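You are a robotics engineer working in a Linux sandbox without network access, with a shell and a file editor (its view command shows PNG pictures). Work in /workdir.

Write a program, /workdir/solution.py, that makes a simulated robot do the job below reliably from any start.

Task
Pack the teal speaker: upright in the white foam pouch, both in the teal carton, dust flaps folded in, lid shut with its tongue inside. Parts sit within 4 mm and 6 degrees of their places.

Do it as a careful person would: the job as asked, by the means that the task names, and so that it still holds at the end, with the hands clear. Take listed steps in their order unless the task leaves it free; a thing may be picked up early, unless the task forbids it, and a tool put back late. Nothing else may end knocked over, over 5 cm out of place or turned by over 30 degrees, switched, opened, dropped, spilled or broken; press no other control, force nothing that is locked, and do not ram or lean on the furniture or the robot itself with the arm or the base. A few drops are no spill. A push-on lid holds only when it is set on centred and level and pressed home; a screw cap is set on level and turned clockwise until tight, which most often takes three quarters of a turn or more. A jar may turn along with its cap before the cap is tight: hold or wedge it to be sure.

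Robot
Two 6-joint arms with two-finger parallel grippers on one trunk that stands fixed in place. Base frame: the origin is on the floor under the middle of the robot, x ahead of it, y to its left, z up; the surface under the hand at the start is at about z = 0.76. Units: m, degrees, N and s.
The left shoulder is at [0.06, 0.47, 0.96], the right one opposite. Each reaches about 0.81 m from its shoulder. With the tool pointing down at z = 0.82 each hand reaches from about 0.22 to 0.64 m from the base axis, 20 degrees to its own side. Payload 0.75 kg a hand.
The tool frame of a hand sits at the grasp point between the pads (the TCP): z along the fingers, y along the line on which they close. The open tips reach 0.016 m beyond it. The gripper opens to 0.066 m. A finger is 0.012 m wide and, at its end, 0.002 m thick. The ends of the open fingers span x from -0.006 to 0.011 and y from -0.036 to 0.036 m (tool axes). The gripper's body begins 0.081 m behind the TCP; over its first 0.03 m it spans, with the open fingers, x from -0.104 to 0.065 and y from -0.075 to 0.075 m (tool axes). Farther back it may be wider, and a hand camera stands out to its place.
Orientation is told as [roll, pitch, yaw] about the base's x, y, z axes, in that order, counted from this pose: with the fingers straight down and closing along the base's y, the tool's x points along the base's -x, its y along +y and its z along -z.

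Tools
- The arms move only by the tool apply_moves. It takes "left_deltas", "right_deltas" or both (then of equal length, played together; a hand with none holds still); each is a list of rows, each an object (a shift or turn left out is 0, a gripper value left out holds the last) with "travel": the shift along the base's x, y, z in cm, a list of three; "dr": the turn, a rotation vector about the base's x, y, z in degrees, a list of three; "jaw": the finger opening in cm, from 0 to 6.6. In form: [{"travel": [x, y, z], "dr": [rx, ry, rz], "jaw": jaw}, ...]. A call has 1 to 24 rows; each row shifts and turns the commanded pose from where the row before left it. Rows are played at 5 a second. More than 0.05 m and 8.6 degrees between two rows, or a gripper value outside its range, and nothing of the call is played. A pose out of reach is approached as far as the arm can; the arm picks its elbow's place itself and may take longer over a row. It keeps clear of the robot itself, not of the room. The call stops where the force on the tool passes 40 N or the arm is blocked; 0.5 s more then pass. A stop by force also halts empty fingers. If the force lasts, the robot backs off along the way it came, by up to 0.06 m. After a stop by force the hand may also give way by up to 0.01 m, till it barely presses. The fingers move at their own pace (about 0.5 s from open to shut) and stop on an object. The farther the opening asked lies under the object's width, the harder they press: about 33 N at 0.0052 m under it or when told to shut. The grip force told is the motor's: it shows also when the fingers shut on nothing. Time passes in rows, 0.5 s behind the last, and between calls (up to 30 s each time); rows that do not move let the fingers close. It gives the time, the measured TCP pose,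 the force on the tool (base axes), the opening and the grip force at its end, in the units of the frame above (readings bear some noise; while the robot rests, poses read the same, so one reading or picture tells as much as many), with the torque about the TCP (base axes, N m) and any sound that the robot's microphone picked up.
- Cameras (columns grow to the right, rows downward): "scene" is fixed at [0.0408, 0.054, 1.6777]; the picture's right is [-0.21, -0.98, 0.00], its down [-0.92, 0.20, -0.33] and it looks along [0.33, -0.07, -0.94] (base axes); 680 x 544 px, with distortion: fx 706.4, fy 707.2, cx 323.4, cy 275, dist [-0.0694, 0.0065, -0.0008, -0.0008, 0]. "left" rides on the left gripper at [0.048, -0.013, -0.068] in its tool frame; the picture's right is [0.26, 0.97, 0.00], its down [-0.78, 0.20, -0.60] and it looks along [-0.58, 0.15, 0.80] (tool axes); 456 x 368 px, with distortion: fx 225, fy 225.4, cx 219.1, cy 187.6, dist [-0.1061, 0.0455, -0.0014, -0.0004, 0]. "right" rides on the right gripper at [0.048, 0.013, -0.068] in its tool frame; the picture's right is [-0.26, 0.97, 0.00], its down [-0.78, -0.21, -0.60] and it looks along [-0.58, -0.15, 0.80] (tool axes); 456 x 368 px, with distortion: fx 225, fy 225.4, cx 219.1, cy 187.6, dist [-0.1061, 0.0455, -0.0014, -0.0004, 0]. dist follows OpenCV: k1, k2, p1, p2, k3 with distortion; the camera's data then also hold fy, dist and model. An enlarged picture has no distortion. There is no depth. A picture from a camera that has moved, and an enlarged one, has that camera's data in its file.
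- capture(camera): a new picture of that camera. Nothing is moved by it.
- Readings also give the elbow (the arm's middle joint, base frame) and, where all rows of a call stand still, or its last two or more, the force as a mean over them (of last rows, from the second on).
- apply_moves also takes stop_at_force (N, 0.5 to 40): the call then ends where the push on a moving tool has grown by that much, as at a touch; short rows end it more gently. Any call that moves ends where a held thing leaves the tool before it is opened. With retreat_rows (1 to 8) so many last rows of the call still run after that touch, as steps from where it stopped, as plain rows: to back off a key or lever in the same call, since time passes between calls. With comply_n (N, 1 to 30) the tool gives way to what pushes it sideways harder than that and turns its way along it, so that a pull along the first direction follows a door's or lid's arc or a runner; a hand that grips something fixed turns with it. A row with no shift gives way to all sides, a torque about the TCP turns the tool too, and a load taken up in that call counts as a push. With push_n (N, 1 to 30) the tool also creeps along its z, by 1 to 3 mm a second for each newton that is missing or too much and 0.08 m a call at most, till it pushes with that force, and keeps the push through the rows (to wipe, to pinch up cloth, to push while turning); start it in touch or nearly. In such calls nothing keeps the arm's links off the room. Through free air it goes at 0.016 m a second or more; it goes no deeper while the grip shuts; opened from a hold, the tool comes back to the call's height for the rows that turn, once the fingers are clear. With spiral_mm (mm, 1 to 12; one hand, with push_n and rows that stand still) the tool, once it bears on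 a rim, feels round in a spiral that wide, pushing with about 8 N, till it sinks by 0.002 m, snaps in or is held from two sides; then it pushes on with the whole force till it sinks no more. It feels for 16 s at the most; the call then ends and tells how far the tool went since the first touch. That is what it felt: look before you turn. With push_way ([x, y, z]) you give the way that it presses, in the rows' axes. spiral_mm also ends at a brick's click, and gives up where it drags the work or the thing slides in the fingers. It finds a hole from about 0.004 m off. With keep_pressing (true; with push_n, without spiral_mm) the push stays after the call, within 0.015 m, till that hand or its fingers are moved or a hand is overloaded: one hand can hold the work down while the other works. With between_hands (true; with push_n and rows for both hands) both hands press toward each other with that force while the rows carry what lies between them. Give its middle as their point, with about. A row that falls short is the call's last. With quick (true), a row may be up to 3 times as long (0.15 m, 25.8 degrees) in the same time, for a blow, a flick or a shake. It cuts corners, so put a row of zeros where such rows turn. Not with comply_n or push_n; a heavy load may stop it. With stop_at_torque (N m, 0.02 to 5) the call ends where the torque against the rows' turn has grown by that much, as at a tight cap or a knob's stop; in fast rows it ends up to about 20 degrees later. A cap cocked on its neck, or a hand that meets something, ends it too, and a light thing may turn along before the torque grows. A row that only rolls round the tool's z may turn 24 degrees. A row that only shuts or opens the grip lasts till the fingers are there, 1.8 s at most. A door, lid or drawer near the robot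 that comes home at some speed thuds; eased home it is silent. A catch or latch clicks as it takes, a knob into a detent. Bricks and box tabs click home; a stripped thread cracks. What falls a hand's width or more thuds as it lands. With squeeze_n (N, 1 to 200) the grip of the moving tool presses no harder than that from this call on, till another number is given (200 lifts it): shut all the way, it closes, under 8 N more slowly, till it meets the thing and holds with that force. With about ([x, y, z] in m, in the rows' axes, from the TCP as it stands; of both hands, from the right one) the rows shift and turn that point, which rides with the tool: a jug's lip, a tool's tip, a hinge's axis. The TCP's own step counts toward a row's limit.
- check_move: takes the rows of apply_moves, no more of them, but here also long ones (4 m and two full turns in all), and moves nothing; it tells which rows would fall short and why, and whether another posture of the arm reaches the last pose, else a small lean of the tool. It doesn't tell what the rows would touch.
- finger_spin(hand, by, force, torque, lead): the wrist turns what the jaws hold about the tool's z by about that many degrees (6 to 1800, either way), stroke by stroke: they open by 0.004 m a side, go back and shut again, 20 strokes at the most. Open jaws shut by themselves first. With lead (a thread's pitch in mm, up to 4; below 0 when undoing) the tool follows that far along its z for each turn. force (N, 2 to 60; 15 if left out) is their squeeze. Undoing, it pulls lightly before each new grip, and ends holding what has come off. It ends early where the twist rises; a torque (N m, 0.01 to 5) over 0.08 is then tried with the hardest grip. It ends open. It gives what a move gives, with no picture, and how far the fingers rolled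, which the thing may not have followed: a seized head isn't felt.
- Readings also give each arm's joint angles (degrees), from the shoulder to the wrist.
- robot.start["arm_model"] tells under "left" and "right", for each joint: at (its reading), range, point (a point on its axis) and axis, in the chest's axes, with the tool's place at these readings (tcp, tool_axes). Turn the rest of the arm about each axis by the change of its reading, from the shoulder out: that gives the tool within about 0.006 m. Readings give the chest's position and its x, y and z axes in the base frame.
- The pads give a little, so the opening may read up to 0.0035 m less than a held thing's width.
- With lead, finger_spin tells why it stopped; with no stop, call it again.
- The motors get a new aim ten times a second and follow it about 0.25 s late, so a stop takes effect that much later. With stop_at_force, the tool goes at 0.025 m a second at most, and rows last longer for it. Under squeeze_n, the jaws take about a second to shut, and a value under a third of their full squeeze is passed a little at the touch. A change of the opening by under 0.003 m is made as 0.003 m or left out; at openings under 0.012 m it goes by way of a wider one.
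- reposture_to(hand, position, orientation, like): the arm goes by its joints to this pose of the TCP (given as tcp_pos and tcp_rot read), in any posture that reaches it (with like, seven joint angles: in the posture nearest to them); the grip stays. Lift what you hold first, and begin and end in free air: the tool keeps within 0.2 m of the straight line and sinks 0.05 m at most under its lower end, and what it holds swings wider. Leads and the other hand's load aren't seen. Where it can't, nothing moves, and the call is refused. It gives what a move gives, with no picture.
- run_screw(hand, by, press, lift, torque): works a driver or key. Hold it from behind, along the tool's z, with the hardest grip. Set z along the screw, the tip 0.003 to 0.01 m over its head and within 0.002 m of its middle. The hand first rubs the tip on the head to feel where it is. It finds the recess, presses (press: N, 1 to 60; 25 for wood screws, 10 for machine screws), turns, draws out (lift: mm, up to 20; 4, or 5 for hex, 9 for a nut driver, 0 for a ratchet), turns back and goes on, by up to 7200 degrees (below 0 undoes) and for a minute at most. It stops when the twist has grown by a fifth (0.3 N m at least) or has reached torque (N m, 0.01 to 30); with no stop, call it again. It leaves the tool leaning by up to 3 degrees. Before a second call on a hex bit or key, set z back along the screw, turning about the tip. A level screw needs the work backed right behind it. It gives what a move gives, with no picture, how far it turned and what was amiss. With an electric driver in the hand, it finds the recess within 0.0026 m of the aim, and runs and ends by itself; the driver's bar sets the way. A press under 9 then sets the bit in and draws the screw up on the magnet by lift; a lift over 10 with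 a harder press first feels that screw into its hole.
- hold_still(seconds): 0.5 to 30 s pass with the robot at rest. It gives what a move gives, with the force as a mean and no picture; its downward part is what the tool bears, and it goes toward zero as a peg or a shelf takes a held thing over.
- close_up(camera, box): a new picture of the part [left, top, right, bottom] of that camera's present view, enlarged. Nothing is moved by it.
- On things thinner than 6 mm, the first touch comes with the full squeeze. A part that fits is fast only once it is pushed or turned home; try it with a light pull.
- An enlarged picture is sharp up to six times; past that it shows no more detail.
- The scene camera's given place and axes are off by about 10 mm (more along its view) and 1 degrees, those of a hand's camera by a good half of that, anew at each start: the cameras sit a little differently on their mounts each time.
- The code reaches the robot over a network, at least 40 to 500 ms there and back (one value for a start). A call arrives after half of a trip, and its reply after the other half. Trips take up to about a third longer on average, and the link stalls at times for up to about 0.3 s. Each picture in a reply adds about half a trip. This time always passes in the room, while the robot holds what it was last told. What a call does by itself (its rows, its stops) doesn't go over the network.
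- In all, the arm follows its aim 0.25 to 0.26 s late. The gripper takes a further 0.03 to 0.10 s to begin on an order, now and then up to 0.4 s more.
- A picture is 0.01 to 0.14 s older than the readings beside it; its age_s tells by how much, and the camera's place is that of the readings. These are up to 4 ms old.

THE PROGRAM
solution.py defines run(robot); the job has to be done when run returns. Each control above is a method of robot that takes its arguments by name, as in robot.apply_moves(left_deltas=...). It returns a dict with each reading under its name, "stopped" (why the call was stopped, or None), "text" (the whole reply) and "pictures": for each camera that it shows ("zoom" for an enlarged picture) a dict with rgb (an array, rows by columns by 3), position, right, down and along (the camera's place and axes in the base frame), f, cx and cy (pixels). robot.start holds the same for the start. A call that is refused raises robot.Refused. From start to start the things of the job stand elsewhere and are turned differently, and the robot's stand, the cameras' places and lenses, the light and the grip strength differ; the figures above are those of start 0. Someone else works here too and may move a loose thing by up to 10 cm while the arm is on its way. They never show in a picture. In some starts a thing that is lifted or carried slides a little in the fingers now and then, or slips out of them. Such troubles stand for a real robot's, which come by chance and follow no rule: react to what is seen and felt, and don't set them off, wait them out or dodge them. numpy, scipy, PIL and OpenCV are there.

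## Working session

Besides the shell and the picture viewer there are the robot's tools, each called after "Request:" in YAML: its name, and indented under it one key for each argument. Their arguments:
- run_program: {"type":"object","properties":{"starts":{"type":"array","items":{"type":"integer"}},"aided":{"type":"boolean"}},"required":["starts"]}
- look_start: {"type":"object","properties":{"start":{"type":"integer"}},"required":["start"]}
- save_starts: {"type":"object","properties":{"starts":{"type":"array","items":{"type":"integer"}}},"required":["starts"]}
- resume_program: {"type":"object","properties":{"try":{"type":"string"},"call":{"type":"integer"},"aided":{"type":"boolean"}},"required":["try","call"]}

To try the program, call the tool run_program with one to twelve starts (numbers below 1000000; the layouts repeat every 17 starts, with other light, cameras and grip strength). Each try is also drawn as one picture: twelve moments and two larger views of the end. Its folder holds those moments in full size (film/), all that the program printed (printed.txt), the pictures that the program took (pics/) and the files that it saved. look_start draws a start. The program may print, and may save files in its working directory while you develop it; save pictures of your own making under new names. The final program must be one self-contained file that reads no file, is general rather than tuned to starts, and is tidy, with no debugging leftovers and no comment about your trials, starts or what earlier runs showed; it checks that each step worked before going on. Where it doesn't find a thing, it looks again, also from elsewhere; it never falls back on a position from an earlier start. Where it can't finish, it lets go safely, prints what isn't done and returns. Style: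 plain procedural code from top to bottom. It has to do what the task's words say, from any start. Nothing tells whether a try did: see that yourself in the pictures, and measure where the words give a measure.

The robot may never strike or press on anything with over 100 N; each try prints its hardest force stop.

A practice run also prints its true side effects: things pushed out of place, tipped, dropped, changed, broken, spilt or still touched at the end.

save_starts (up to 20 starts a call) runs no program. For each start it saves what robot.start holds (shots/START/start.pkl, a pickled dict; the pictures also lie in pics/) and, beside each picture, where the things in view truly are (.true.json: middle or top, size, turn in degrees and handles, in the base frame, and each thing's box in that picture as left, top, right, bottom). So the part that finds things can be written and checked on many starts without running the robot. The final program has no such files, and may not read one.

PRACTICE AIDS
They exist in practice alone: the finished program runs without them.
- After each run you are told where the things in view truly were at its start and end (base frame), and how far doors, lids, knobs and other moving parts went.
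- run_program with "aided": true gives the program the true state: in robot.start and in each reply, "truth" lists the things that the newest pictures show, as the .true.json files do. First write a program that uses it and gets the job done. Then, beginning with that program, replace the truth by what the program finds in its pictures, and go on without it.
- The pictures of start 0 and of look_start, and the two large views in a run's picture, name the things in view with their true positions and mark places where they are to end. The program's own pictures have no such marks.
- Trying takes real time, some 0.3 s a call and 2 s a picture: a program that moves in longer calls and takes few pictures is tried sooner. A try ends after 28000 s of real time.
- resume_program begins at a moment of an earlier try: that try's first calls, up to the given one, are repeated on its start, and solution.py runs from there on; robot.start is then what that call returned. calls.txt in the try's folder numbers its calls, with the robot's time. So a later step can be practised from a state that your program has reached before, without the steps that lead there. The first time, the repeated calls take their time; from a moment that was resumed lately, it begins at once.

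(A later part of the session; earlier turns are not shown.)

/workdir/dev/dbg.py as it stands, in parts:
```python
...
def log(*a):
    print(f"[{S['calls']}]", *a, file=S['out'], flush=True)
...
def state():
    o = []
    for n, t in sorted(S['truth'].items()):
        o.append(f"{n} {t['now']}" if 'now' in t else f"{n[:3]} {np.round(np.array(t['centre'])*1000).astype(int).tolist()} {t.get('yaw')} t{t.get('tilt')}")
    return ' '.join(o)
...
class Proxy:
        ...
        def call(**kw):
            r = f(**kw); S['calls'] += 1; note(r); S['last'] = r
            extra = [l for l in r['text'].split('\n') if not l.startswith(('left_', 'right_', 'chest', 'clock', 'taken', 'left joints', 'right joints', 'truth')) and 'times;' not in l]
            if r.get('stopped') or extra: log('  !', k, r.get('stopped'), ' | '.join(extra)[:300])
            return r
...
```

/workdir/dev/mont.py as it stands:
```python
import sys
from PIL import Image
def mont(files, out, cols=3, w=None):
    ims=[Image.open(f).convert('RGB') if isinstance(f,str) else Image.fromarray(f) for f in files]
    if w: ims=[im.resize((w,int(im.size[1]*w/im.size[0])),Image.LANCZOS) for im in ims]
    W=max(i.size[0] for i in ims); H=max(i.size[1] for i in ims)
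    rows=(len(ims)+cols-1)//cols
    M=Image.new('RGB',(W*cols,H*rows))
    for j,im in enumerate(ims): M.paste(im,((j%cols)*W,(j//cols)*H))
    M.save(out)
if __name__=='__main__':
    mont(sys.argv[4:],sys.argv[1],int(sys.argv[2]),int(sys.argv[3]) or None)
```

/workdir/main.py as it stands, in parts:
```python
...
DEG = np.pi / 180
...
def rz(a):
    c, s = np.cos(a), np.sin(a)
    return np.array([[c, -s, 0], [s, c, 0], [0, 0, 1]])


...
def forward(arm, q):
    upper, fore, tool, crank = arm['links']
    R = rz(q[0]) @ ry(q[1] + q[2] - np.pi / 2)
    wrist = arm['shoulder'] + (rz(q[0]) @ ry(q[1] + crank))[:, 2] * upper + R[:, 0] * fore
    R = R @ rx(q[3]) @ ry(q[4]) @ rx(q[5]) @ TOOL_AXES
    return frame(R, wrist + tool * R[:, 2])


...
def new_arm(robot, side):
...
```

```bash
cd /workdir; python3 - <<'EOF'
import pickle, numpy as np
np.set_printoptions(precision=2, suppress=True, linewidth=200)
d = pickle.load(open('runs/008_start3/data.pkl','rb'))
qc = np.array([x[0] for x in d]); q = np.array([x[1] for x in d]); j = np.array([x[2] for x in d])
print(j[0], q[0])
j = j[:, [0,1,3,4,5,6]] if j.shape[1]==7 else j
for i in range(len(d)):
    print(i, j[i], (q[i]-j[i]), qc[i]-j[i], d[i][3], d[i][4])
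    if i == 56: break
EOF
```

```text
[46.3 35.1  0.  51.1 -1.3 95.9 46.2] [46.3  35.17 51.07 -1.37 95.91 46.17]
0 [46.3 35.1 51.1 -1.3 95.9 46.2] [-0.    0.07 -0.03 -0.07  0.01 -0.03] [-0.19 -0.21 -0.15  1.05 -0.97 -0.12] 6.0 [-7.4, -8.2, -2.9]
1 [46.3 35.1 51.1 -1.3 95.9 46.2] [ 0.    0.09 -0.06 -0.07  0.02 -0.02] [-0.19 -0.21 -0.15  1.05 -0.97 -0.12] 6.8 [-7.3, -8.7, -3.2]
2 [46.3 35.1 51.1 -1.3 96.  46.2] [ 0.01  0.11 -0.1  -0.07 -0.06 -0.02] [-0.19 -0.21 -0.15  1.05 -1.07 -0.12] 7.6 [-6.9, -7.6, -2.7]
3 [46.3 35.5 50.9 -1.2 96.  46.2] [ 0.02  0.    0.02 -0.02  0.01  0.1 ] [-0.09 -0.36  0.15  1.05 -0.97 -0.02] 8.3 [-7.9, -8.8, -2.9]
4 [46.4 35.7 50.9 -1.2 96.3 46.4] [ 0.04 -0.03  0.04 -0.   -0.04  0.01] [-0.09 -0.31  0.25  1.15 -1.17 -0.12] 9.1 [-5.9, -6.5, -2.4]
5 [46.6 35.9 50.8 -1.1 96.2 46.5] [-0.06 -0.09  0.09 -0.03 -0.11  0.02] [-0.19 -0.26  0.45  1.15 -0.97 -0.12] 9.9 [-2.9, -2.3, 0.5]
6 [46.6 36.1 50.8 -0.8 96.4 46.5] [-0.04 -0.01  0.12 -0.1  -0.13  0.04] [-0.09 -0.21  0.55  0.95 -1.07 -0.02] 10.7 [-1.0, -1.4, 1.6]
7 [46.7 36.3 50.9 -0.8 96.3 46.6] [-0.01 -0.07  0.11 -0.09 -0.12  0.07] [-0.09 -0.16  0.55  1.05 -0.87 -0.02] 11.5 [2.0, 0.2, 2.7]
8 [46.8 36.8 50.9 -0.8 96.7 46.8] [ 0.   -0.08  0.1  -0.05 -0.15  0.06] [-0.09 -0.41  0.65  1.15 -1.17 -0.12] 12.3 [-3.0, -3.3, 0.0]
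9 [46.8 37.2 51.  -0.6 96.9 46.8] [ 0.01 -0.    0.02 -0.01 -0.08  0.06] [ 0.01 -0.56  0.65  1.05 -1.27 -0.02] 13.1 [-6.4, -7.8, -2.2]
10 [46.9 37.4 51.  -0.6 97.  46.9] [ 0.05  0.   -0.11  0.01  0.04  0.08] [ 0.01 -0.51  0.75  1.15 -1.27 -0.02] 13.9 [-3.7, -5.1, -0.3]
11 [47.1 37.6 51.2 -0.6 96.8 47. ] [ 0.04 -0.01 -0.08 -0.04  0.03  0.06] [-0.09 -0.46  0.65  1.25 -0.97 -0.02] 14.7 [-3.8, -3.7, -0.9]
12 [47.2 37.9 51.2 -0.4 97.1 47.1] [ 0.02  0.04 -0.17  0.    0.11  0.03] [-0.09 -0.51  0.75  1.15 -1.17 -0.02] 15.5 [-3.8, -4.7, -0.5]
13 [47.5 37.9 51.5 -0.4 96.9 47.3] [-0.04 -0.04 -0.01 -0.04 -0.01  0.07] [-0.29 -0.26  0.55  1.25 -0.87 -0.12] 16.3 [2.1, 1.6, 2.3]
14 [47.5 38.3 51.5 -0.2 97.1 47.3] [-0.02 -0.03  0.06  0.   -0.06  0.06] [-0.19 -0.41  0.65  1.15 -0.97 -0.02] 17.1 [-4.2, -4.8, 0.2]
15 [47.5 38.8 51.5  0.  97.6 47.4] [ 0.08 -0.05  0.01 -0.08 -0.07  0.01] [-0.09 -0.66  0.75  1.05 -1.37 -0.02] 17.8 [-6.6, -7.2, -1.5]
16 [47.7 38.9 51.5  0.  97.7 47.5] [-0.02 -0.01  0.07  0.02 -0.03 -0.01] [-0.19 -0.51  0.85  1.15 -1.37 -0.02] 18.7 [-5.4, -7.2, -0.2]
17 [47.7 39.1 51.5  0.1 97.8 47.5] [-0.02 -0.01  0.08  0.02 -0.13  0.09] [-0.09 -0.46  0.95  1.15 -1.37  0.08] 19.5 [-2.7, -3.3, 0.7]
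18 [47.9 39.2 51.9  0.1 97.5 47.7] [ 0.02 -0.08  0.11 -0.01 -0.08  0.1 ] [-0.19 -0.31  0.65  1.25 -0.97 -0.02] 20.3 [0.9, 0.3, 2.2]
19 [47.9 39.2 52.   0.1 97.5 47.8] [ 0.02 -0.1   0.1  -0.01 -0.15  0.01] [-0.19 -0.31  0.55  1.25 -0.97 -0.12] 21.1 [1.9, 0.7, 1.9]
20 [47.9 39.2 52.   0.1 97.5 47.8] [ 0.06 -0.04  0.03 -0.07 -0.06  0.03] [-0.19 -0.31  0.55  1.25 -0.97 -0.12] 21.9 [0.8, -0.3, 2.2]
21 [47.9 39.3 51.9  0.1 97.8 47.8] [ 0.02 -0.1   0.15  0.01 -0.07 -0.02] [-0.29 -0.66  0.55  1.15 -1.37 -0.22] 22.7 [-7.8, -9.2, -2.4]
22 [47.9 39.3 51.8  0.1 97.8 47.8] [ 0.01 -0.04 -0.   -0.   -0.02 -0.03] [-0.39 -0.91  0.55  1.05 -1.47 -0.32] 23.5 [-7.9, -7.0, -2.3]
23 [47.9 39.3 51.6 -0.1 97.7 47.8] [ 0.06  0.01  0.04 -0.09 -0.08  0.03] [-0.49 -1.16  0.65  1.15 -1.47 -0.42] 24.3 [-1.6, -1.7, -1.2]
24 [47.9 39.3 51.6 -0.1 97.2 47.7] [ 0.05  0.02 -0.09 -0.06  0.04  0.06] [-0.59 -1.41  0.55  1.05 -1.07 -0.42] 25.1 [7.2, 8.9, 1.2]
25 [47.9 39.3 51.6 -0.1 97.1 47.6] [-0.03 -0.05  0.07 -0.07 -0.1   0.09] [-0.69 -1.66  0.45  0.95 -1.07 -0.42] 25.9 [6.7, 7.5, 0.4]
26 [47.8 39.2 51.6 -0.4 97.  47.5] [-0.04  0.01  0.04 -0.01 -0.12  0.09] [-0.69 -1.81  0.35  1.15 -1.07 -0.42] 26.9 [1.0, 0.8, -1.9]
27 [47.7 39.1 51.1 -0.4 97.1 47.3] [ 0.   -0.07  0.03 -0.07 -0.09  0.05] [-0.69 -1.96  0.75  1.05 -1.27 -0.32] 27.6 [7.1, 7.9, 0.3]
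28 [47.6 39.1 50.6 -0.4 97.6 47.2] [ 0.02 -0.1   0.1  -0.08 -0.14  0.06] [-0.69 -2.21  1.15  0.95 -1.87 -0.32] 28.6 [-1.2, -1.7, -2.8]
29 [47.5 39.  50.5 -0.5 97.4 47. ] [-0.04 -0.04  0.07 -0.02 -0.06  0.02] [-0.69 -2.36  1.15  0.95 -1.77 -0.22] 29.5 [1.0, 2.2, -3.7]
30 [47.2 38.8 50.4 -0.5 97.4 46.7] [ 0.03  0.01  0.01  0.01 -0.1   0.12] [-0.49 -2.41  1.15  0.85 -1.87 -0.02] 30.2 [0.5, 0.7, -2.5]
31 [47.2 38.4 50.4 -0.8 97.  46.7] [ 0.06  0.03 -0.03 -0.08 -0.05  0.06] [-0.59 -2.26  1.05  1.05 -1.57 -0.12] 31.0 [2.8, 4.2, -2.6]
32 [47.2 38.  50.4 -0.8 96.8 46.6] [-0.03  0.03 -0.08 -0.03 -0.03  0.1 ] [-0.69 -2.11  0.95  0.95 -1.47 -0.12] 31.8 [2.8, 3.0, -1.0]
33 [47.1 38.  49.9 -1.  97.1 46.5] [ 0.02 -0.02  0.04 -0.13 -0.04  0.13] [-0.69 -2.36  1.35  1.05 -1.87 -0.12] 32.6 [-0.3, 0.8, -3.6]
34 [46.9 37.8 49.8 -1.  96.9 46.5] [ 0.04 -0.02  0.01 -0.08 -0.    0.07] [-0.59 -2.41  1.35  0.95 -1.77 -0.22] 33.4 [0.1, 0.5, -2.6]
35 [46.8 37.6 49.8 -1.  96.7 46.4] [-0.   -0.14  0.22 -0.1  -0.12  0.05] [-0.59 -2.46  1.25  0.85 -1.67 -0.22] 34.2 [1.6, 2.1, -3.4]
36 [46.8 37.  49.8 -1.3 96.2 46.4] [-0.06 -0.1   0.11 -0.05 -0.14  0.  ] [-0.69 -2.11  1.15  1.05 -1.27 -0.32] 35.0 [7.2, 8.9, 1.1]
37 [46.6 37.  49.5 -1.3 96.7 46.2] [-0.05 -0.09  0.11 -0.05 -0.08  0.  ] [-0.59 -2.36  1.35  0.95 -1.87 -0.22] 35.8 [-0.7, -0.2, -3.2]
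38 [46.5 36.8 49.5 -1.4 96.5 46.1] [ 0.01 -0.11  0.12 -0.1  -0.09  0.16] [-0.59 -2.41  1.25  0.95 -1.77 -0.22] 36.7 [3.7, 3.7, -1.4]
39 [46.5 36.8 49.5 -1.6 96.5 46.1] [-0.02 -0.16  0.17  0.03 -0.16  0.13] [-0.59 -2.41  1.25  1.15 -1.77 -0.22] 37.5 [4.0, 5.2, -1.7]
40 [46.5 36.7 49.5 -1.6 96.5 46.1] [-0.03 -0.03  0.06  0.03 -0.08  0.12] [-0.59 -2.31  1.25  1.15 -1.77 -0.22] 38.3 [4.1, 4.9, -1.3]
41 [46.5 36.7 49.5 -1.6 96.3 46.1] [-0.07  0.1  -0.21  0.02  0.12  0.08] [-0.49 -2.06  1.35  1.25 -1.47 -0.12] 39.1 [7.1, 7.7, 2.2]
42 [46.5 36.7 49.5 -1.5 96.4 46.1] [-0.05  0.02 -0.08 -0.08 -0.02  0.09] [-0.39 -1.81  1.45  1.25 -1.47 -0.02] 39.9 [4.6, 3.6, 0.7]
43 [46.5 36.7 49.7 -1.4 96.8 46.1] [-0.05  0.03 -0.08 -0.02  0.06  0.09] [-0.29 -1.56  1.35  1.25 -1.77  0.08] 40.8 [-2.8, -2.6, -2.3]
44 [46.5 36.7 50.  -1.3 96.5 46.2] [-0.04 -0.05  0.09 -0.05 -0.09  0.02] [-0.19 -1.31  1.15  1.25 -1.37  0.08] 41.6 [-1.8, -2.0, -0.7]
45 [46.5 36.7 50.2 -1.1 96.7 46.3] [-0.02  0.03 -0.14 -0.02 -0.    0.04] [-0.09 -1.06  1.05  1.15 -1.47  0.08] 42.4 [-4.2, -5.6, -2.2]
46 [46.5 36.7 50.3 -0.9 96.6 46.3] [-0.01  0.05 -0.21 -0.08  0.05  0.06] [ 0.01 -0.81  1.05  1.05 -1.27  0.18] 43.1 [0.4, -0.6, 0.8]
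47 [46.8 36.7 50.5 -0.9 96.6 46.6] [-0.01 -0.06  0.07  0.02 -0.1   0.07] [-0.19 -0.56  0.95  1.15 -1.17 -0.02] 44.0 [2.4, 2.3, 2.0]
48 [46.8 36.9 50.7 -0.7 96.7 46.6] [-0.01  0.   -0.   -0.02 -0.03  0.06] [-0.09 -0.51  0.85  1.05 -1.17  0.08] 44.7 [-3.3, -4.1, 0.0]
49 [46.9 37.1 50.7 -0.7 96.7 46.8] [ 0.04 -0.03 -0.03 -0.08  0.03 -0.01] [-0.09 -0.46  0.95  1.15 -1.07 -0.02] 45.5 [-1.4, -2.3, 1.4]
50 [46.9 37.5 50.7 -0.5 96.9 46.8] [0.02 0.02 0.02 0.04 0.03 0.07] [ 0.01 -0.61  1.05  1.05 -1.17  0.08] 46.3 [-6.1, -6.5, -1.2]
51 [47.1 37.6 50.9 -0.5 96.9 47. ] [ 0.06  0.06 -0.07 -0.    0.    0.1 ] [-0.09 -0.46  0.95  1.15 -1.07 -0.02] 47.1 [0.2, -1.5, 2.1]
52 [47.3 37.8 50.9 -0.5 97.1 47.2] [-0.01  0.09 -0.18  0.03  0.11  0.01] [-0.19 -0.41  1.05  1.25 -1.17 -0.12] 47.9 [-1.3, -2.4, 2.2]
53 [47.3 38.  51.3 -0.3 97.  47.2] [ 0.02 -0.07  0.07 -0.01 -0.06  0.03] [-0.09 -0.36  0.75  1.15 -0.97 -0.02] 48.7 [1.7, 1.2, 1.5]
54 [47.4 38.4 51.3 -0.1 97.2 47.3] [-0.    0.01 -0.09 -0.02  0.11  0.08] [-0.09 -0.51  0.85  1.05 -1.07 -0.02] 49.5 [-2.0, -2.8, 0.4]
55 [47.5 38.4 51.3 -0.1 97.3 47.3] [-0.04 -0.02 -0.01 -0.03 -0.03  0.05] [-0.19 -0.51  0.85  1.05 -1.17 -0.02] 50.3 [-3.2, -3.9, 0.4]
56 [47.5 38.4 51.3 -0.1 97.3 47.3] [-0.04 -0.08  0.12 -0.03 -0.1   0.04] [-0.19 -0.51  0.85  1.05 -1.17 -0.02] 51.1 [-2.9, -3.9, 0.6]
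```

```bash
cd /workdir; python3 - <<'EOF'
import pickle, numpy as np
from main import *
np.set_printoptions(precision=2, suppress=True, linewidth=200)
class R: start = pickle.load(open('shots/3/start.pkl','rb'))
a = new_arm(R, 'right')
d = pickle.load(open('runs/008_start3/data.pkl','rb'))
qc = np.array([x[0] for x in d])*DEG; q = np.array([x[1] for x in d])*DEG
A0 = forward(a, qc[0]); B0 = forward(a,q[0])
for i in range(len(d)):
    A, B = forward(a, qc[i]), forward(a, q[i]); W = rz(qc[0][0])
    e = W.T @ (B[:3,3]-A[:3,3])*1000; r = W.T @ Rotation.from_matrix(B[:3,:3] @ A[:3,:3].T).as_rotvec()/DEG
    print(i, (W.T @ (A[:3,3]-A0[:3,3])*1000).round(1), (W.T @ (B[:3,3]-B0[:3,3])*1000).round(1), e.round(1), r.round(1))
    if i==75: break
EOF
```

```text
0 [0. 0. 0.] [0. 0. 0.] [-3.6 -2.3 -3.1] [-1.1  1.4  0. ]
1 [-0. -0. -0.] [ 0.1  0.1 -0. ] [-3.5 -2.2 -3.1] [-1.1  1.4  0. ]
2 [-0. -0. -0.] [ 0.1  0.1 -0. ] [-3.5 -2.1 -3.1] [-1.1  1.4  0. ]
3 [-0.5  1.2 -2.8] [ 0.3  0.7 -2.2] [-2.8 -2.8 -2.5] [-1.1  1.2 -0.1]
4 [-1.1  2.5 -5.5] [-0.5  1.8 -3.7] [-3.1 -2.9 -1.2] [-1.2  1.2 -0.1]
5 [-1.6  3.7 -8.3] [ 0.3  3.  -4.8] [-1.7 -3.   0.4] [-1.2  0.7 -0.1]
6 [ -2.2   5.  -11. ] [-0.3  4.  -7.4] [-1.8 -3.3  0.6] [-1.1  0.7 -0.1]
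7 [ -2.8   6.2 -13.7] [-0.3  5.2 -9.2] [-1.1 -3.3  1.5] [-1.1  0.4 -0.1]
8 [ -3.4   7.5 -16.5] [ -1.4   6.3 -13.4] [-1.6 -3.4  0. ] [-1.2  0.8 -0.1]
9 [ -4.    8.7 -19.2] [ -2.3   7.3 -17.7] [-1.9 -3.7 -1.6] [-1.1  1.1 -0.1]
10 [ -4.6   9.9 -21.9] [ -2.5   8.5 -18.8] [-1.5 -3.7  0. ] [-1.2  0.9 -0.1]
11 [ -5.3  11.2 -24.6] [ -2.6  10.  -21.7] [-0.9 -3.4 -0.2] [-1.3  0.7  0. ]
12 [ -6.   12.4 -27.3] [ -3.5  11.6 -24.2] [-1.2 -3.1  0. ] [-1.2  0.9  0. ]
13 [ -6.7  13.6 -30. ] [ -4.   13.6 -25.9] [-1.  -2.3  1. ] [-1.3  0.5  0.1]
14 [ -7.4  14.8 -32.6] [ -4.8  14.5 -29.8] [-1.  -2.6 -0.2] [-1.2  0.7  0.1]
15 [ -8.1  16.1 -35.3] [ -6.3  15.8 -33.6] [-1.8 -2.5 -1.4] [-1.2  1.1  0.2]
16 [ -8.9  17.3 -37.9] [ -7.1  17.  -35.1] [-1.8 -2.5 -0.2] [-1.2  1.   0.2]
17 [ -9.6  18.5 -40.6] [ -7.2  17.4 -36.9] [-1.2 -3.3  0.6] [-1.2  0.8  0.1]
18 [-10.4  19.7 -43.2] [ -7.9  19.3 -39.3] [-1.1 -2.6  0.9] [-1.3  0.5  0.1]
19 [-10.4  19.7 -43.2] [ -8.   19.4 -39.6] [-1.2 -2.6  0.6] [-1.3  0.5  0.1]
20 [-10.4  19.7 -43.2] [ -8.   19.5 -39.7] [-1.3 -2.5  0.5] [-1.4  0.6  0.1]
21 [ -9.6  18.5 -40.6] [ -9.1  19.4 -40. ] [-3.1 -1.3 -2.5] [-1.2  1.4  0.2]
22 [ -8.9  17.3 -37.9] [ -8.4  19.3 -39.3] [-3.1 -0.3 -4.4] [-1.1  1.7  0.1]
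23 [ -8.1  16.1 -35.3] [ -7.3  18.8 -39.1] [-2.8  0.5 -6.9] [-1.4  1.9  0.1]
24 [ -7.4  14.8 -32.6] [ -5.5  18.8 -38.8] [-1.7  1.8 -9.2] [-1.2  1.9  0.2]
25 [ -6.7  13.6 -30. ] [ -5.2  18.1 -39.1] [ -2.2   2.3 -12.2] [-1.1  2.2  0.2]
26 [ -6.   12.4 -27.3] [ -4.6  16.4 -38.6] [ -2.3   1.7 -14.4] [-1.3  2.4  0.2]
27 [ -5.3  11.2 -24.6] [ -3.2  15.6 -34.5] [ -1.5   2.2 -13. ] [-1.2  2.3  0.3]
28 [ -4.6   9.9 -21.9] [ -3.3  14.8 -32. ] [ -2.3   2.7 -13.2] [-1.1  2.8  0.3]
29 [ -4.    8.7 -19.2] [ -2.4  13.3 -31.1] [ -2.    2.4 -15. ] [-1.   2.9  0.4]
30 [ -3.4   7.5 -16.5] [ -1.7  11.4 -29. ] [ -1.9   1.7 -15.6] [-0.9  3.   0.4]
31 [ -2.8   6.2 -13.7] [ -0.4  10.3 -25.5] [ -1.2   1.8 -14.8] [-1.2  2.7  0.4]
32 [ -2.2   5.  -11. ] [  0.4   9.7 -21.7] [ -1.    2.4 -13.7] [-1.   2.5  0.4]
33 [-1.6  3.7 -8.3] [  0.7   8.3 -19.3] [ -1.3   2.3 -14.1] [-1.2  2.8  0.4]
34 [-1.1  2.5 -5.5] [  1.6   6.8 -16.9] [ -0.9   2.1 -14.4] [-1.1  2.8  0.3]
35 [-0.5  1.2 -2.8] [  1.9   5.5 -15.1] [ -1.1   2.  -15.4] [-1.   2.8  0.3]
36 [ 0. -0. -0.] [ 4.   4.1 -9.6] [  0.4   1.8 -12.7] [-1.1  2.1  0.2]
37 [ 0.5 -1.3  2.8] [ 2.9  2.4 -8.1] [ -1.2   1.4 -13.9] [-1.   2.8  0.2]
38 [ 1.  -2.5  5.6] [ 3.6  1.5 -6.2] [ -1.    1.7 -14.8] [-1.1  2.8  0.1]
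39 [ 1.  -2.5  5.6] [ 3.6  1.  -6. ] [ -1.    1.2 -14.6] [-1.1  2.8  0.1]
40 [ 1.  -2.5  5.6] [ 3.7  0.9 -5.7] [ -0.9   1.2 -14.3] [-1.1  2.8  0.1]
41 [ 0.5 -1.3  2.8] [ 4.6  0.5 -5.5] [  0.5  -0.5 -11.3] [-1.2  2.2  0.1]
42 [ 0. -0. -0.] [ 4.3  0.7 -5.4] [ 0.7 -1.6 -8.5] [-1.3  1.7  0.1]
43 [-0.5  1.2 -2.8] [ 2.   1.2 -6.5] [-1.1 -2.3 -6.8] [-1.3  2.   0.1]
44 [-1.1  2.5 -5.5] [ 2.1  1.6 -8.2] [-0.5 -3.2 -5.7] [-1.3  1.5  0.1]
45 [-1.6  3.7 -8.3] [ 1.2  2.5 -8.8] [-0.8 -3.5 -3.6] [-1.2  1.4  0. ]
46 [ -2.2   5.  -11. ] [ 1.3  3.2 -9.1] [-0.2 -4.1 -1.1] [-1.1  0.9  0. ]
47 [ -2.8   6.2 -13.7] [  0.2   6.1 -10.5] [-0.6 -2.3  0.2] [-1.1  0.7  0. ]
48 [ -3.4   7.5 -16.5] [ -0.7   6.7 -13.5] [-0.9 -3.1 -0.1] [-1.1  0.8  0.1]
49 [ -4.    8.7 -19.2] [ -0.8   7.8 -14.9] [-0.4 -3.2  1.2] [-1.2  0.5  0.1]
50 [ -4.6   9.9 -21.9] [ -1.6   8.7 -19.1] [-0.6 -3.5 -0.3] [-1.   0.8 -0. ]
51 [ -5.3  11.2 -24.6] [ -1.8  10.7 -20.9] [-0.1 -2.7  0.6] [-1.2  0.6  0. ]
52 [ -6.   12.4 -27.3] [ -2.5  12.  -22.3] [-0.2 -2.6  1.9] [-1.2  0.5  0. ]
53 [ -6.7  13.6 -30. ] [ -3.8  12.7 -25.9] [-0.7 -3.1  1. ] [-1.2  0.5  0.1]
54 [ -7.4  14.8 -32.6] [ -4.5  14.1 -29.3] [-0.8 -3.   0.3] [-1.1  0.7 -0. ]
55 [ -7.4  14.8 -32.6] [ -4.7  14.7 -29.4] [-0.9 -2.4  0.2] [-1.1  0.7  0.1]
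56 [ -7.4  14.8 -32.6] [ -4.9  14.6 -29.5] [-1.1 -2.5  0.1] [-1.1  0.7  0.1]
57 [ -7.5  15.3 -32.7] [ -4.9  14.6 -29.6] [-1.  -2.9  0.1] [-1.1  0.8  0.2]
58 [ -6.2  17.5 -38.1] [ -3.8  16.9 -33.4] [-1.2 -2.8  1.7] [-0.8  0.6 -0.1]
59 [ -4.2  10.5 -34.9] [ -2.4  15.3 -35.5] [-1.8  2.5 -3.6] [-1.1  1.2  0.5]
60 [ -3.4  13.1 -41.8] [ -2.3  15.8 -41.8] [-2.5  0.5 -3.1] [-1.3  1.4  0.4]
61 [ -2.2  14.6 -41.4] [ -0.9  15.9 -41.6] [-2.3 -0.9 -3.3] [-1.   1.3  0.2]
62 [ -2.2  12.4 -39.7] [ -0.5  15.6 -39.6] [-2.   0.9 -2.9] [-1.2  1.4  0.4]
63 [ -1.7  12.2 -40.1] [ -0.1  16.6 -39.6] [-2.   2.1 -2.5] [-1.3  1.5  0.7]
64 [ -3.7  15.5 -45.6] [ -1.   16.2 -43.2] [-1.  -1.5 -0.7] [-1.1  0.7  0.4]
65 [ -4.5  19.  -55. ] [ -1.7  18.2 -51. ] [-0.9 -3.1  0.9] [-1.   0.6  0.2]
66 [ -3.7  16.3 -58.4] [ -1.8  18.  -54.4] [-1.7 -0.6  0.9] [-1.2  0.6  0.4]
67 [ -5.6  14.6 -53. ] [ -3.5  17.9 -54.8] [-1.5  1.  -4.9] [-1.1  1.4  0.5]
68 [ -6.9  16.5 -62.7] [ -4.7  16.1 -58.8] [-1.5 -2.6  0.9] [-0.9  0.5  0.1]
69 [ -8.   17.8 -61.3] [ -5.8  16.7 -59.3] [-1.4 -3.3 -1.1] [-1.1  1.   0.2]
70 [ -8.7  17.2 -74.9] [ -6.9  16.5 -69.8] [-1.8 -2.9  2.1] [-1.   0.4 -0.1]
71 [ -9.   15.2 -80.1] [ -8.2  16.5 -77.7] [-2.9 -0.9 -0.7] [-1.3  1.1  0.7]
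72 [ -9.7  13.6 -89.9] [ -9.2  16.2 -84.9] [-3.1  0.3  1.9] [-1.   0.7  1. ]
73 [ -8.2  12.6 -84.1] [ -9.3  15.3 -85.1] [-4.8  0.4 -4.1] [-1.1  1.6  0.5]
74 [ -7.8  10.8 -78.2] [ -8.2  13.7 -84.9] [-4.   0.6 -9.7] [-1.2  2.1  0.5]
75 [ -7.1   5.  -80. ] [ -7.6   8.1 -83.6] [-4.   0.9 -6.6] [-1.2  1.9  0.6]
```

```bash
cd /workdir; tail -8 runs/007_start3/calls.txt | cut -c1-300; ls runs/007_start3/film runs/007_start3/pics | tail -30; python3 dev/mont.py /tmp/m.png 2 600 runs/007_start3/fit_027.jpg $(ls runs/007_start3/pics/*right*.png | tail -1) $(ls runs/007_start3/film/* | tail -2)
```

```text
98 114.0 s apply_moves
99 114.8 s apply_moves
100 115.7 s apply_moves
101 116.6 s apply_moves
102 116.7 s close_up
103 118.4 s apply_moves
104 120.2 s apply_moves
105 120.3 s capture
042_zoom.json
042_zoom.png
045_zoom.json
045_zoom.png
049_zoom.json
049_zoom.png
051_zoom.json
051_zoom.png
054_zoom.json
054_zoom.png
058_zoom.json
058_zoom.png
060_zoom.json
060_zoom.png
063_zoom.json
063_zoom.png
064_zoom.json
064_zoom.png
075_zoom.json
075_zoom.png
087_zoom.json
087_zoom.png
098_zoom.json
098_zoom.png
110_zoom.json
110_zoom.png
121_zoom.json
121_zoom.png
125_right.json
125_right.png
```

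View /tmp/m.png

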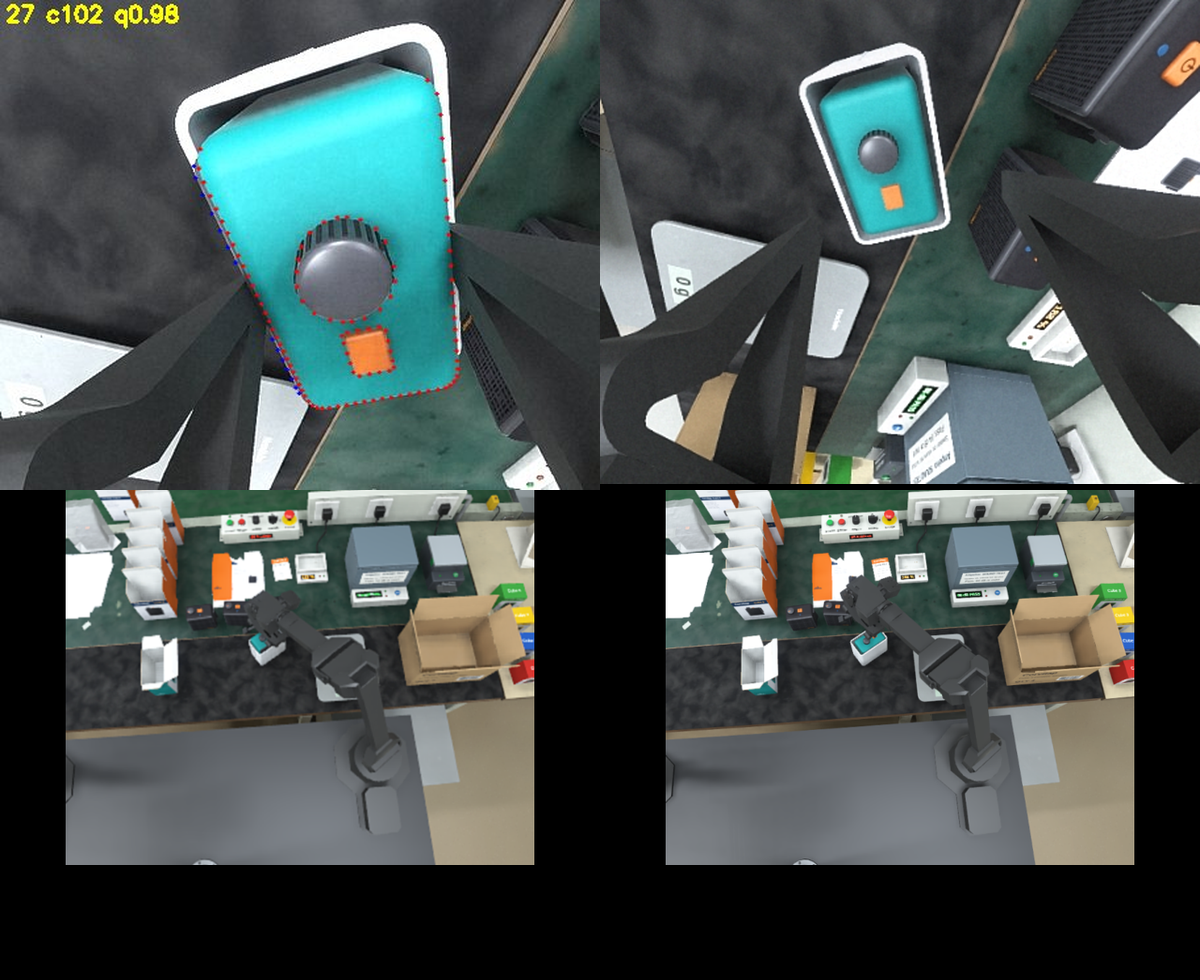

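```bash
cd /workdir; cat > solution.py <<'EOF'
import sys; sys.path.insert(0, '/workdir/dev')
from dbg import *
def run(robot):
    robot = Proxy(robot)
    print(list(robot.start.keys()))
    def go(rows, **k):
        r = robot.apply_moves(right_deltas=rows, **k)
        z = robot.close_up(camera='right', box=[100, 40, 400, 300])
        log(r['right_tcp_pos'], r['right_tcp_rot'], r['right_grip_width'], r['right_finger_force'], r['right_force'], state())
    go([{}])
    for f in (12, 6, 3, 1.5, 1):
        go([dict(jaw=0), {}], squeeze_n=f)
    go([dict(jaw=5.6), {}])
EOF
```

```text
(no output)
```

Request:
resume_program:
  try: "007_start3"
  call: 102
  aided: true

```text
start 3: the program ran to its end; ended at 126 s after 14 calls; force stops 0; side effects: none; picture: runs/009_start3/film.png
truly, at the start (base frame, m): teal carton middle [0.371, 0.135, 0.819], turned 3.0 degrees; white foam pouch middle [0.44, -0.2, 0.805], turned 123.0 degrees; teal speaker middle [0.32, -0.077, 0.808], turned 30.0 degrees; left teal dust flap middle [0.438, 0.137, 0.889], turned to 132.0 degrees (shut 0.0, open 90.0); right teal dust flap middle [0.304, 0.13, 0.889], turned to 132.0 degrees (shut 0.0, open 90.0); teal carton lid middle [0.374, 0.076, 0.899], turned to 140.1 degrees (shut 0.0, open 90.0); tongue of the teal carton middle [0.375, 0.056, 0.926], turned to 100.0 degrees (shut 90.0, open 0.0); right dust flap middle [0.621, 0.218, 0.894], turned to 90.0 degrees (shut 0.0, open 90.0); volume knob middle [0.554, 0.033, 0.85], turned to 60.0 degrees (shut 0.0, open 120.0); tuck flap middle [0.653, 0.163, 0.952], turned to 12.0 degrees (shut 90.0, open 0.0); left dust flap middle [0.623, 0.106, 0.894], turned to 90.0 degrees (shut 0.0, open 90.0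); carton lid middle [0.655, 0.163, 0.911], turned to 90.0 degrees (shut 0.0, open 90.0); power key middle [0.557, 0.006, 0.846], slid to -0.0 (shut 0.0, open 0.002); speaker carton middle [0.621, 0.162, 0.819], turned 91.0 degrees; portable speaker middle [0.555, 0.009, 0.802], turned -86.0 degrees; right dust flap middle [0.695, 0.225, 0.894], turned to 90.0 degrees (shut 0.0, open 90.0)
truly, at the end (base frame, m): teal carton middle [0.371, 0.135, 0.819], turned 3.0 degrees; white foam pouch middle [0.439, -0.201, 0.805], turned 123.0 degrees; teal speaker middle [0.439, -0.204, 0.812], turned -58.0 degrees; volume knob middle [0.565, -0.207, 0.85], turned to 60.0 degrees (shut 0.0, open 120.0); carrying strap middle [0.555, -0.156, 0.809], turned to -0.0 degrees (shut 0.0, open 180.0); portable speaker middle [0.565, -0.231, 0.802], turned -87.0 degrees; power key middle [0.562, -0.114, 0.846], slid to -0.0 (shut 0.0, open 0.002); portable speaker middle [0.56, -0.111, 0.802], turned -96.0 degrees; volume knob middle [0.563, -0.087, 0.85], turned to 60.0 degrees (shut 0.0, open 120.0); carrying strap middle [0.558, -0.036, 0.809], turned to -0.0 degrees (shut 0.0, open 180.0); power key middle [0.557, 0.006, 0.846], slid to -0.0 (shut 0.0, open 0.002); portable speaker middle [0.555, 0.009, 0.802], turned -86.0 degrees; volume knob middle [0.554, 0.033, 0.85], turned to 60.0 degrees (shut 0.0, open 120.0); check scale middle [0.36, -0.43, 0.769], turned -90.0 degrees; tongue of the teal carton middle [0.375, 0.056, 0.926], turned to 100.0 degrees (shut 90.0, open 0.0); teal carton lid middle [0.374, 0.076, 0.899], turned to 140.1 degrees (shut 0.0, open 90.0)
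truly, parts that move: left teal dust flap turns from 0 (shut) to 90 (open) degrees: 132 at the start, 132 to 132 on the way, 132 at the end; right teal dust flap turns from 0 (shut) to 90 (open) degrees: 132 at the start, 132 to 132 on the way, 132 at the end; teal carton lid turns from 0 (shut) to 90 (open) degrees: 140.1 at the start, 140.1 to 140.1 on the way, 140.1 at the end; tongue of the teal carton turns from 90 (shut) to 0 (open) degrees: 100 at the start, 100 to 100 on the way, 100 at the end; right dust flap turns from 0 (shut) to 90 (open) degrees: 90 at the start, 90 to 90 on the way, 90 at the end; volume knob turns from 0 (shut) to 120 (open) degrees: 60 at the start, 60 to 60 on the way, 60 at the end; tuck flap turns from 90 (shut) to 0 (open) degrees: 12 at the start, 12 to 12 on the way, 12 at the end; left dust flap turns from 0 (shut) to 90 (open) degrees: 90 at the start, 90 to 90 on the way, 90 at the end
['stopped', 'text', 'clock', 'left_tcp_pos', 'left_tcp_rot', 'left_force', 'left_wrist_torque', 'left_grip_width', 'left_finger_force', 'left_joint angles', 'left_elbow', 'right_tcp_pos', 'right_tcp_rot', 'right_force', 'right_wrist_torque', 'right_grip_width', 'right_finger_force', 'right_joint angles', 'right_elbow', 'chest position', 'chest axes', '1.19 times; it has an f, cx and cy of its own', 'truth', 'pictures', 'arm_model']
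```

```bash
cd /workdir; cut -c1-260 runs/009_start3/dbg.txt; ls runs/009_start3/pics
```

```text
[2] [0.4422, -0.2035, 0.867] [-1.8, -1.9, -57.2] 0.0515 29.5 [-4.6, -3.5, -1.0] car [371, 135, 819] 3.0 t0 pou [439, -201, 805] 123.0 t0 spe [439, -201, 832] -57.0 t1
[4] [0.4424, -0.2036, 0.867] [-1.7, -2.0, -57.3] 0.0519 12.4 [-2.7, -2.9, -0.1] car [371, 135, 819] 3.0 t0 pou [439, -201, 805] 123.0 t0 spe [440, -201, 832] -57.0 t1
[6] [0.442, -0.2027, 0.8668] [-1.7, -2.1, -57.1] 0.0519 6.3 [-3.7, -2.5, -1.9] car [371, 135, 819] 3.0 t0 pou [439, -201, 805] 123.0 t0 spe [440, -201, 832] -57.0 t1
[8] [0.4414, -0.2031, 0.8671] [-1.9, -2.1, -57.1] 0.0519 3.4 [-6.6, -4.6, -2.6] car [371, 135, 819] 3.0 t0 pou [439, -201, 805] 123.0 t0 spe [439, -201, 832] -57.0 t2
[10] [0.4415, -0.203, 0.8672] [-1.9, -2.1, -57.1] 0.0519 3.1 [-5.4, -4.4, -2.0] car [371, 135, 819] 3.0 t0 pou [439, -201, 805] 123.0 t0 spe [439, -201, 832] -57.0 t2
[12] [0.4416, -0.2028, 0.8672] [-1.9, -2.1, -57.1] 0.0519 3.4 [-5.5, -3.5, -1.3] car [371, 135, 819] 3.0 t0 pou [439, -201, 805] 123.0 t0 spe [439, -201, 832] -57.0 t1
[14] [0.4416, -0.2026, 0.8666] [-1.8, -2.0, -57.2] 0.0558 0.0 [0.6, 0.3, -0.3] car [371, 135, 819] 3.0 t0 pou [439, -201, 805] 123.0 t0 spe [439, -204, 812] -58.0 t0
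122_zoom.json
122_zoom.png
124_zoom.json
124_zoom.png
126_zoom.json
126_zoom.png
128_zoom.json
128_zoom.png
131_zoom.json
131_zoom.png
133_zoom.json
133_zoom.png
135_zoom.json
135_zoom.png
137_zoom.json
137_zoom.png
```

```bash
cd /workdir
python3 - <<'EOF'
import json, numpy as np, glob
for s in range(17):
    t = {x['name']: x for x in json.load(open(f'/workdir/shots/{s}/pics/000_scene.true.json'))['things']}
    o = f'{s:2d}'
    for n in ('teal speaker','white foam pouch','teal carton'):
        if n not in t: o += ' | ' + ' '*34; continue
        c = np.array(t[n]['centre'][:2]); dl = np.linalg.norm(c-[.06,.47]); dr = np.linalg.norm(c-[.06,-.47])
        o += f" | {c[0]:.3f} {c[1]:+.3f} y{t[n]['yaw']:+4.0f} L{dl:.2f} R{dr:.2f}"
    print(o)
EOF
```

```text
 0 | 0.297 -0.122 y +43 L0.64 R0.42 | 0.435 -0.034 y+177 L0.63 R0.58 | 0.386 +0.155 y -56 L0.45 R0.70
 1 | 0.420 -0.175 y -88 L0.74 R0.47 | 0.416 -0.030 y+156 L0.61 R0.57 | 0.460 +0.149 y-169 L0.51 R0.74
 2 | 0.473 +0.044 y-103 L0.59 R0.66 | 0.447 -0.164 y +30 L0.74 R0.49 | 0.350 -0.005 y +48 L0.56 R0.55
 3 | 0.320 -0.077 y +30 L0.61 R0.47 | 0.440 -0.200 y+123 L0.77 R0.47 | 0.371 +0.135 y  +3 L0.46 R0.68
 4 | 0.398 -0.178 y+163 L0.73 R0.45 | 0.443 -0.040 y+119 L0.64 R0.58 | 0.448 +0.146 y +41 L0.51 R0.73
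 5 | 0.348 -0.042 y +95 L0.59 R0.52 | 0.481 -0.149 y -92 L0.75 R0.53 | 0.398 +0.143 y +32 L0.47 R0.70
 6 | 0.349 -0.092 y -30 L0.63 R0.48 | 0.498 -0.176 y +42 L0.78 R0.53 | 0.413 +0.133 y +36 L0.49 R0.70
 7 | 0.278 -0.084 y+126 L0.60 R0.44 | 0.450 -0.015 y +85 L0.62 R0.60 | 0.346 +0.106 y -17 L0.46 R0.64
 8 | 0.395 -0.016 y -81 L0.59 R0.56 | 0.443 -0.155 y-137 L0.73 R0.50 | 0.420 +0.173 y -47 L0.47 R0.74
 9 | 0.296 -0.077 y-166 L0.60 R0.46 | 0.405 -0.138 y +91 L0.70 R0.48 | 0.438 +0.075 y+129 L0.55 R0.66
10 | 0.340 -0.131 y -51 L0.66 R0.44 | 0.464 -0.063 y-117 L0.67 R0.57 | 0.384 +0.160 y+148 L0.45 R0.71
11 | 0.293 -0.138 y+122 L0.65 R0.41 | 0.447 -0.029 y +14 L0.63 R0.59 | 0.426 +0.090 y-166 L0.53 R0.67
12 | 0.308 -0.187 y+155 L0.70 R0.38 | 0.323 +0.024 y-114 L0.52 R0.56 | 0.428 +0.175 y +22 L0.47 R0.74
13 | 0.426 -0.157 y -71 L0.73 R0.48 | 0.449 -0.034 y+101 L0.64 R0.58 | 0.477 +0.134 y+161 L0.54 R0.73
14 | 0.408 +0.031 y-144 L0.56 R0.61 | 0.357 -0.178 y -40 L0.71 R0.42 | 0.411 +0.157 y+137 L0.47 R0.72
15 | 0.516 -0.052 y+100 L0.69 R0.62 | 0.407 -0.079 y+153 L0.65 R0.52 | 0.471 +0.104 y -85 L0.55 R0.71
16 | 0.314 -0.168 y -16 L0.69 R0.39 | 0.397 +0.020 y -67 L0.56 R0.59 | 0.432 +0.155 y  +1 L0.49 R0.73
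```

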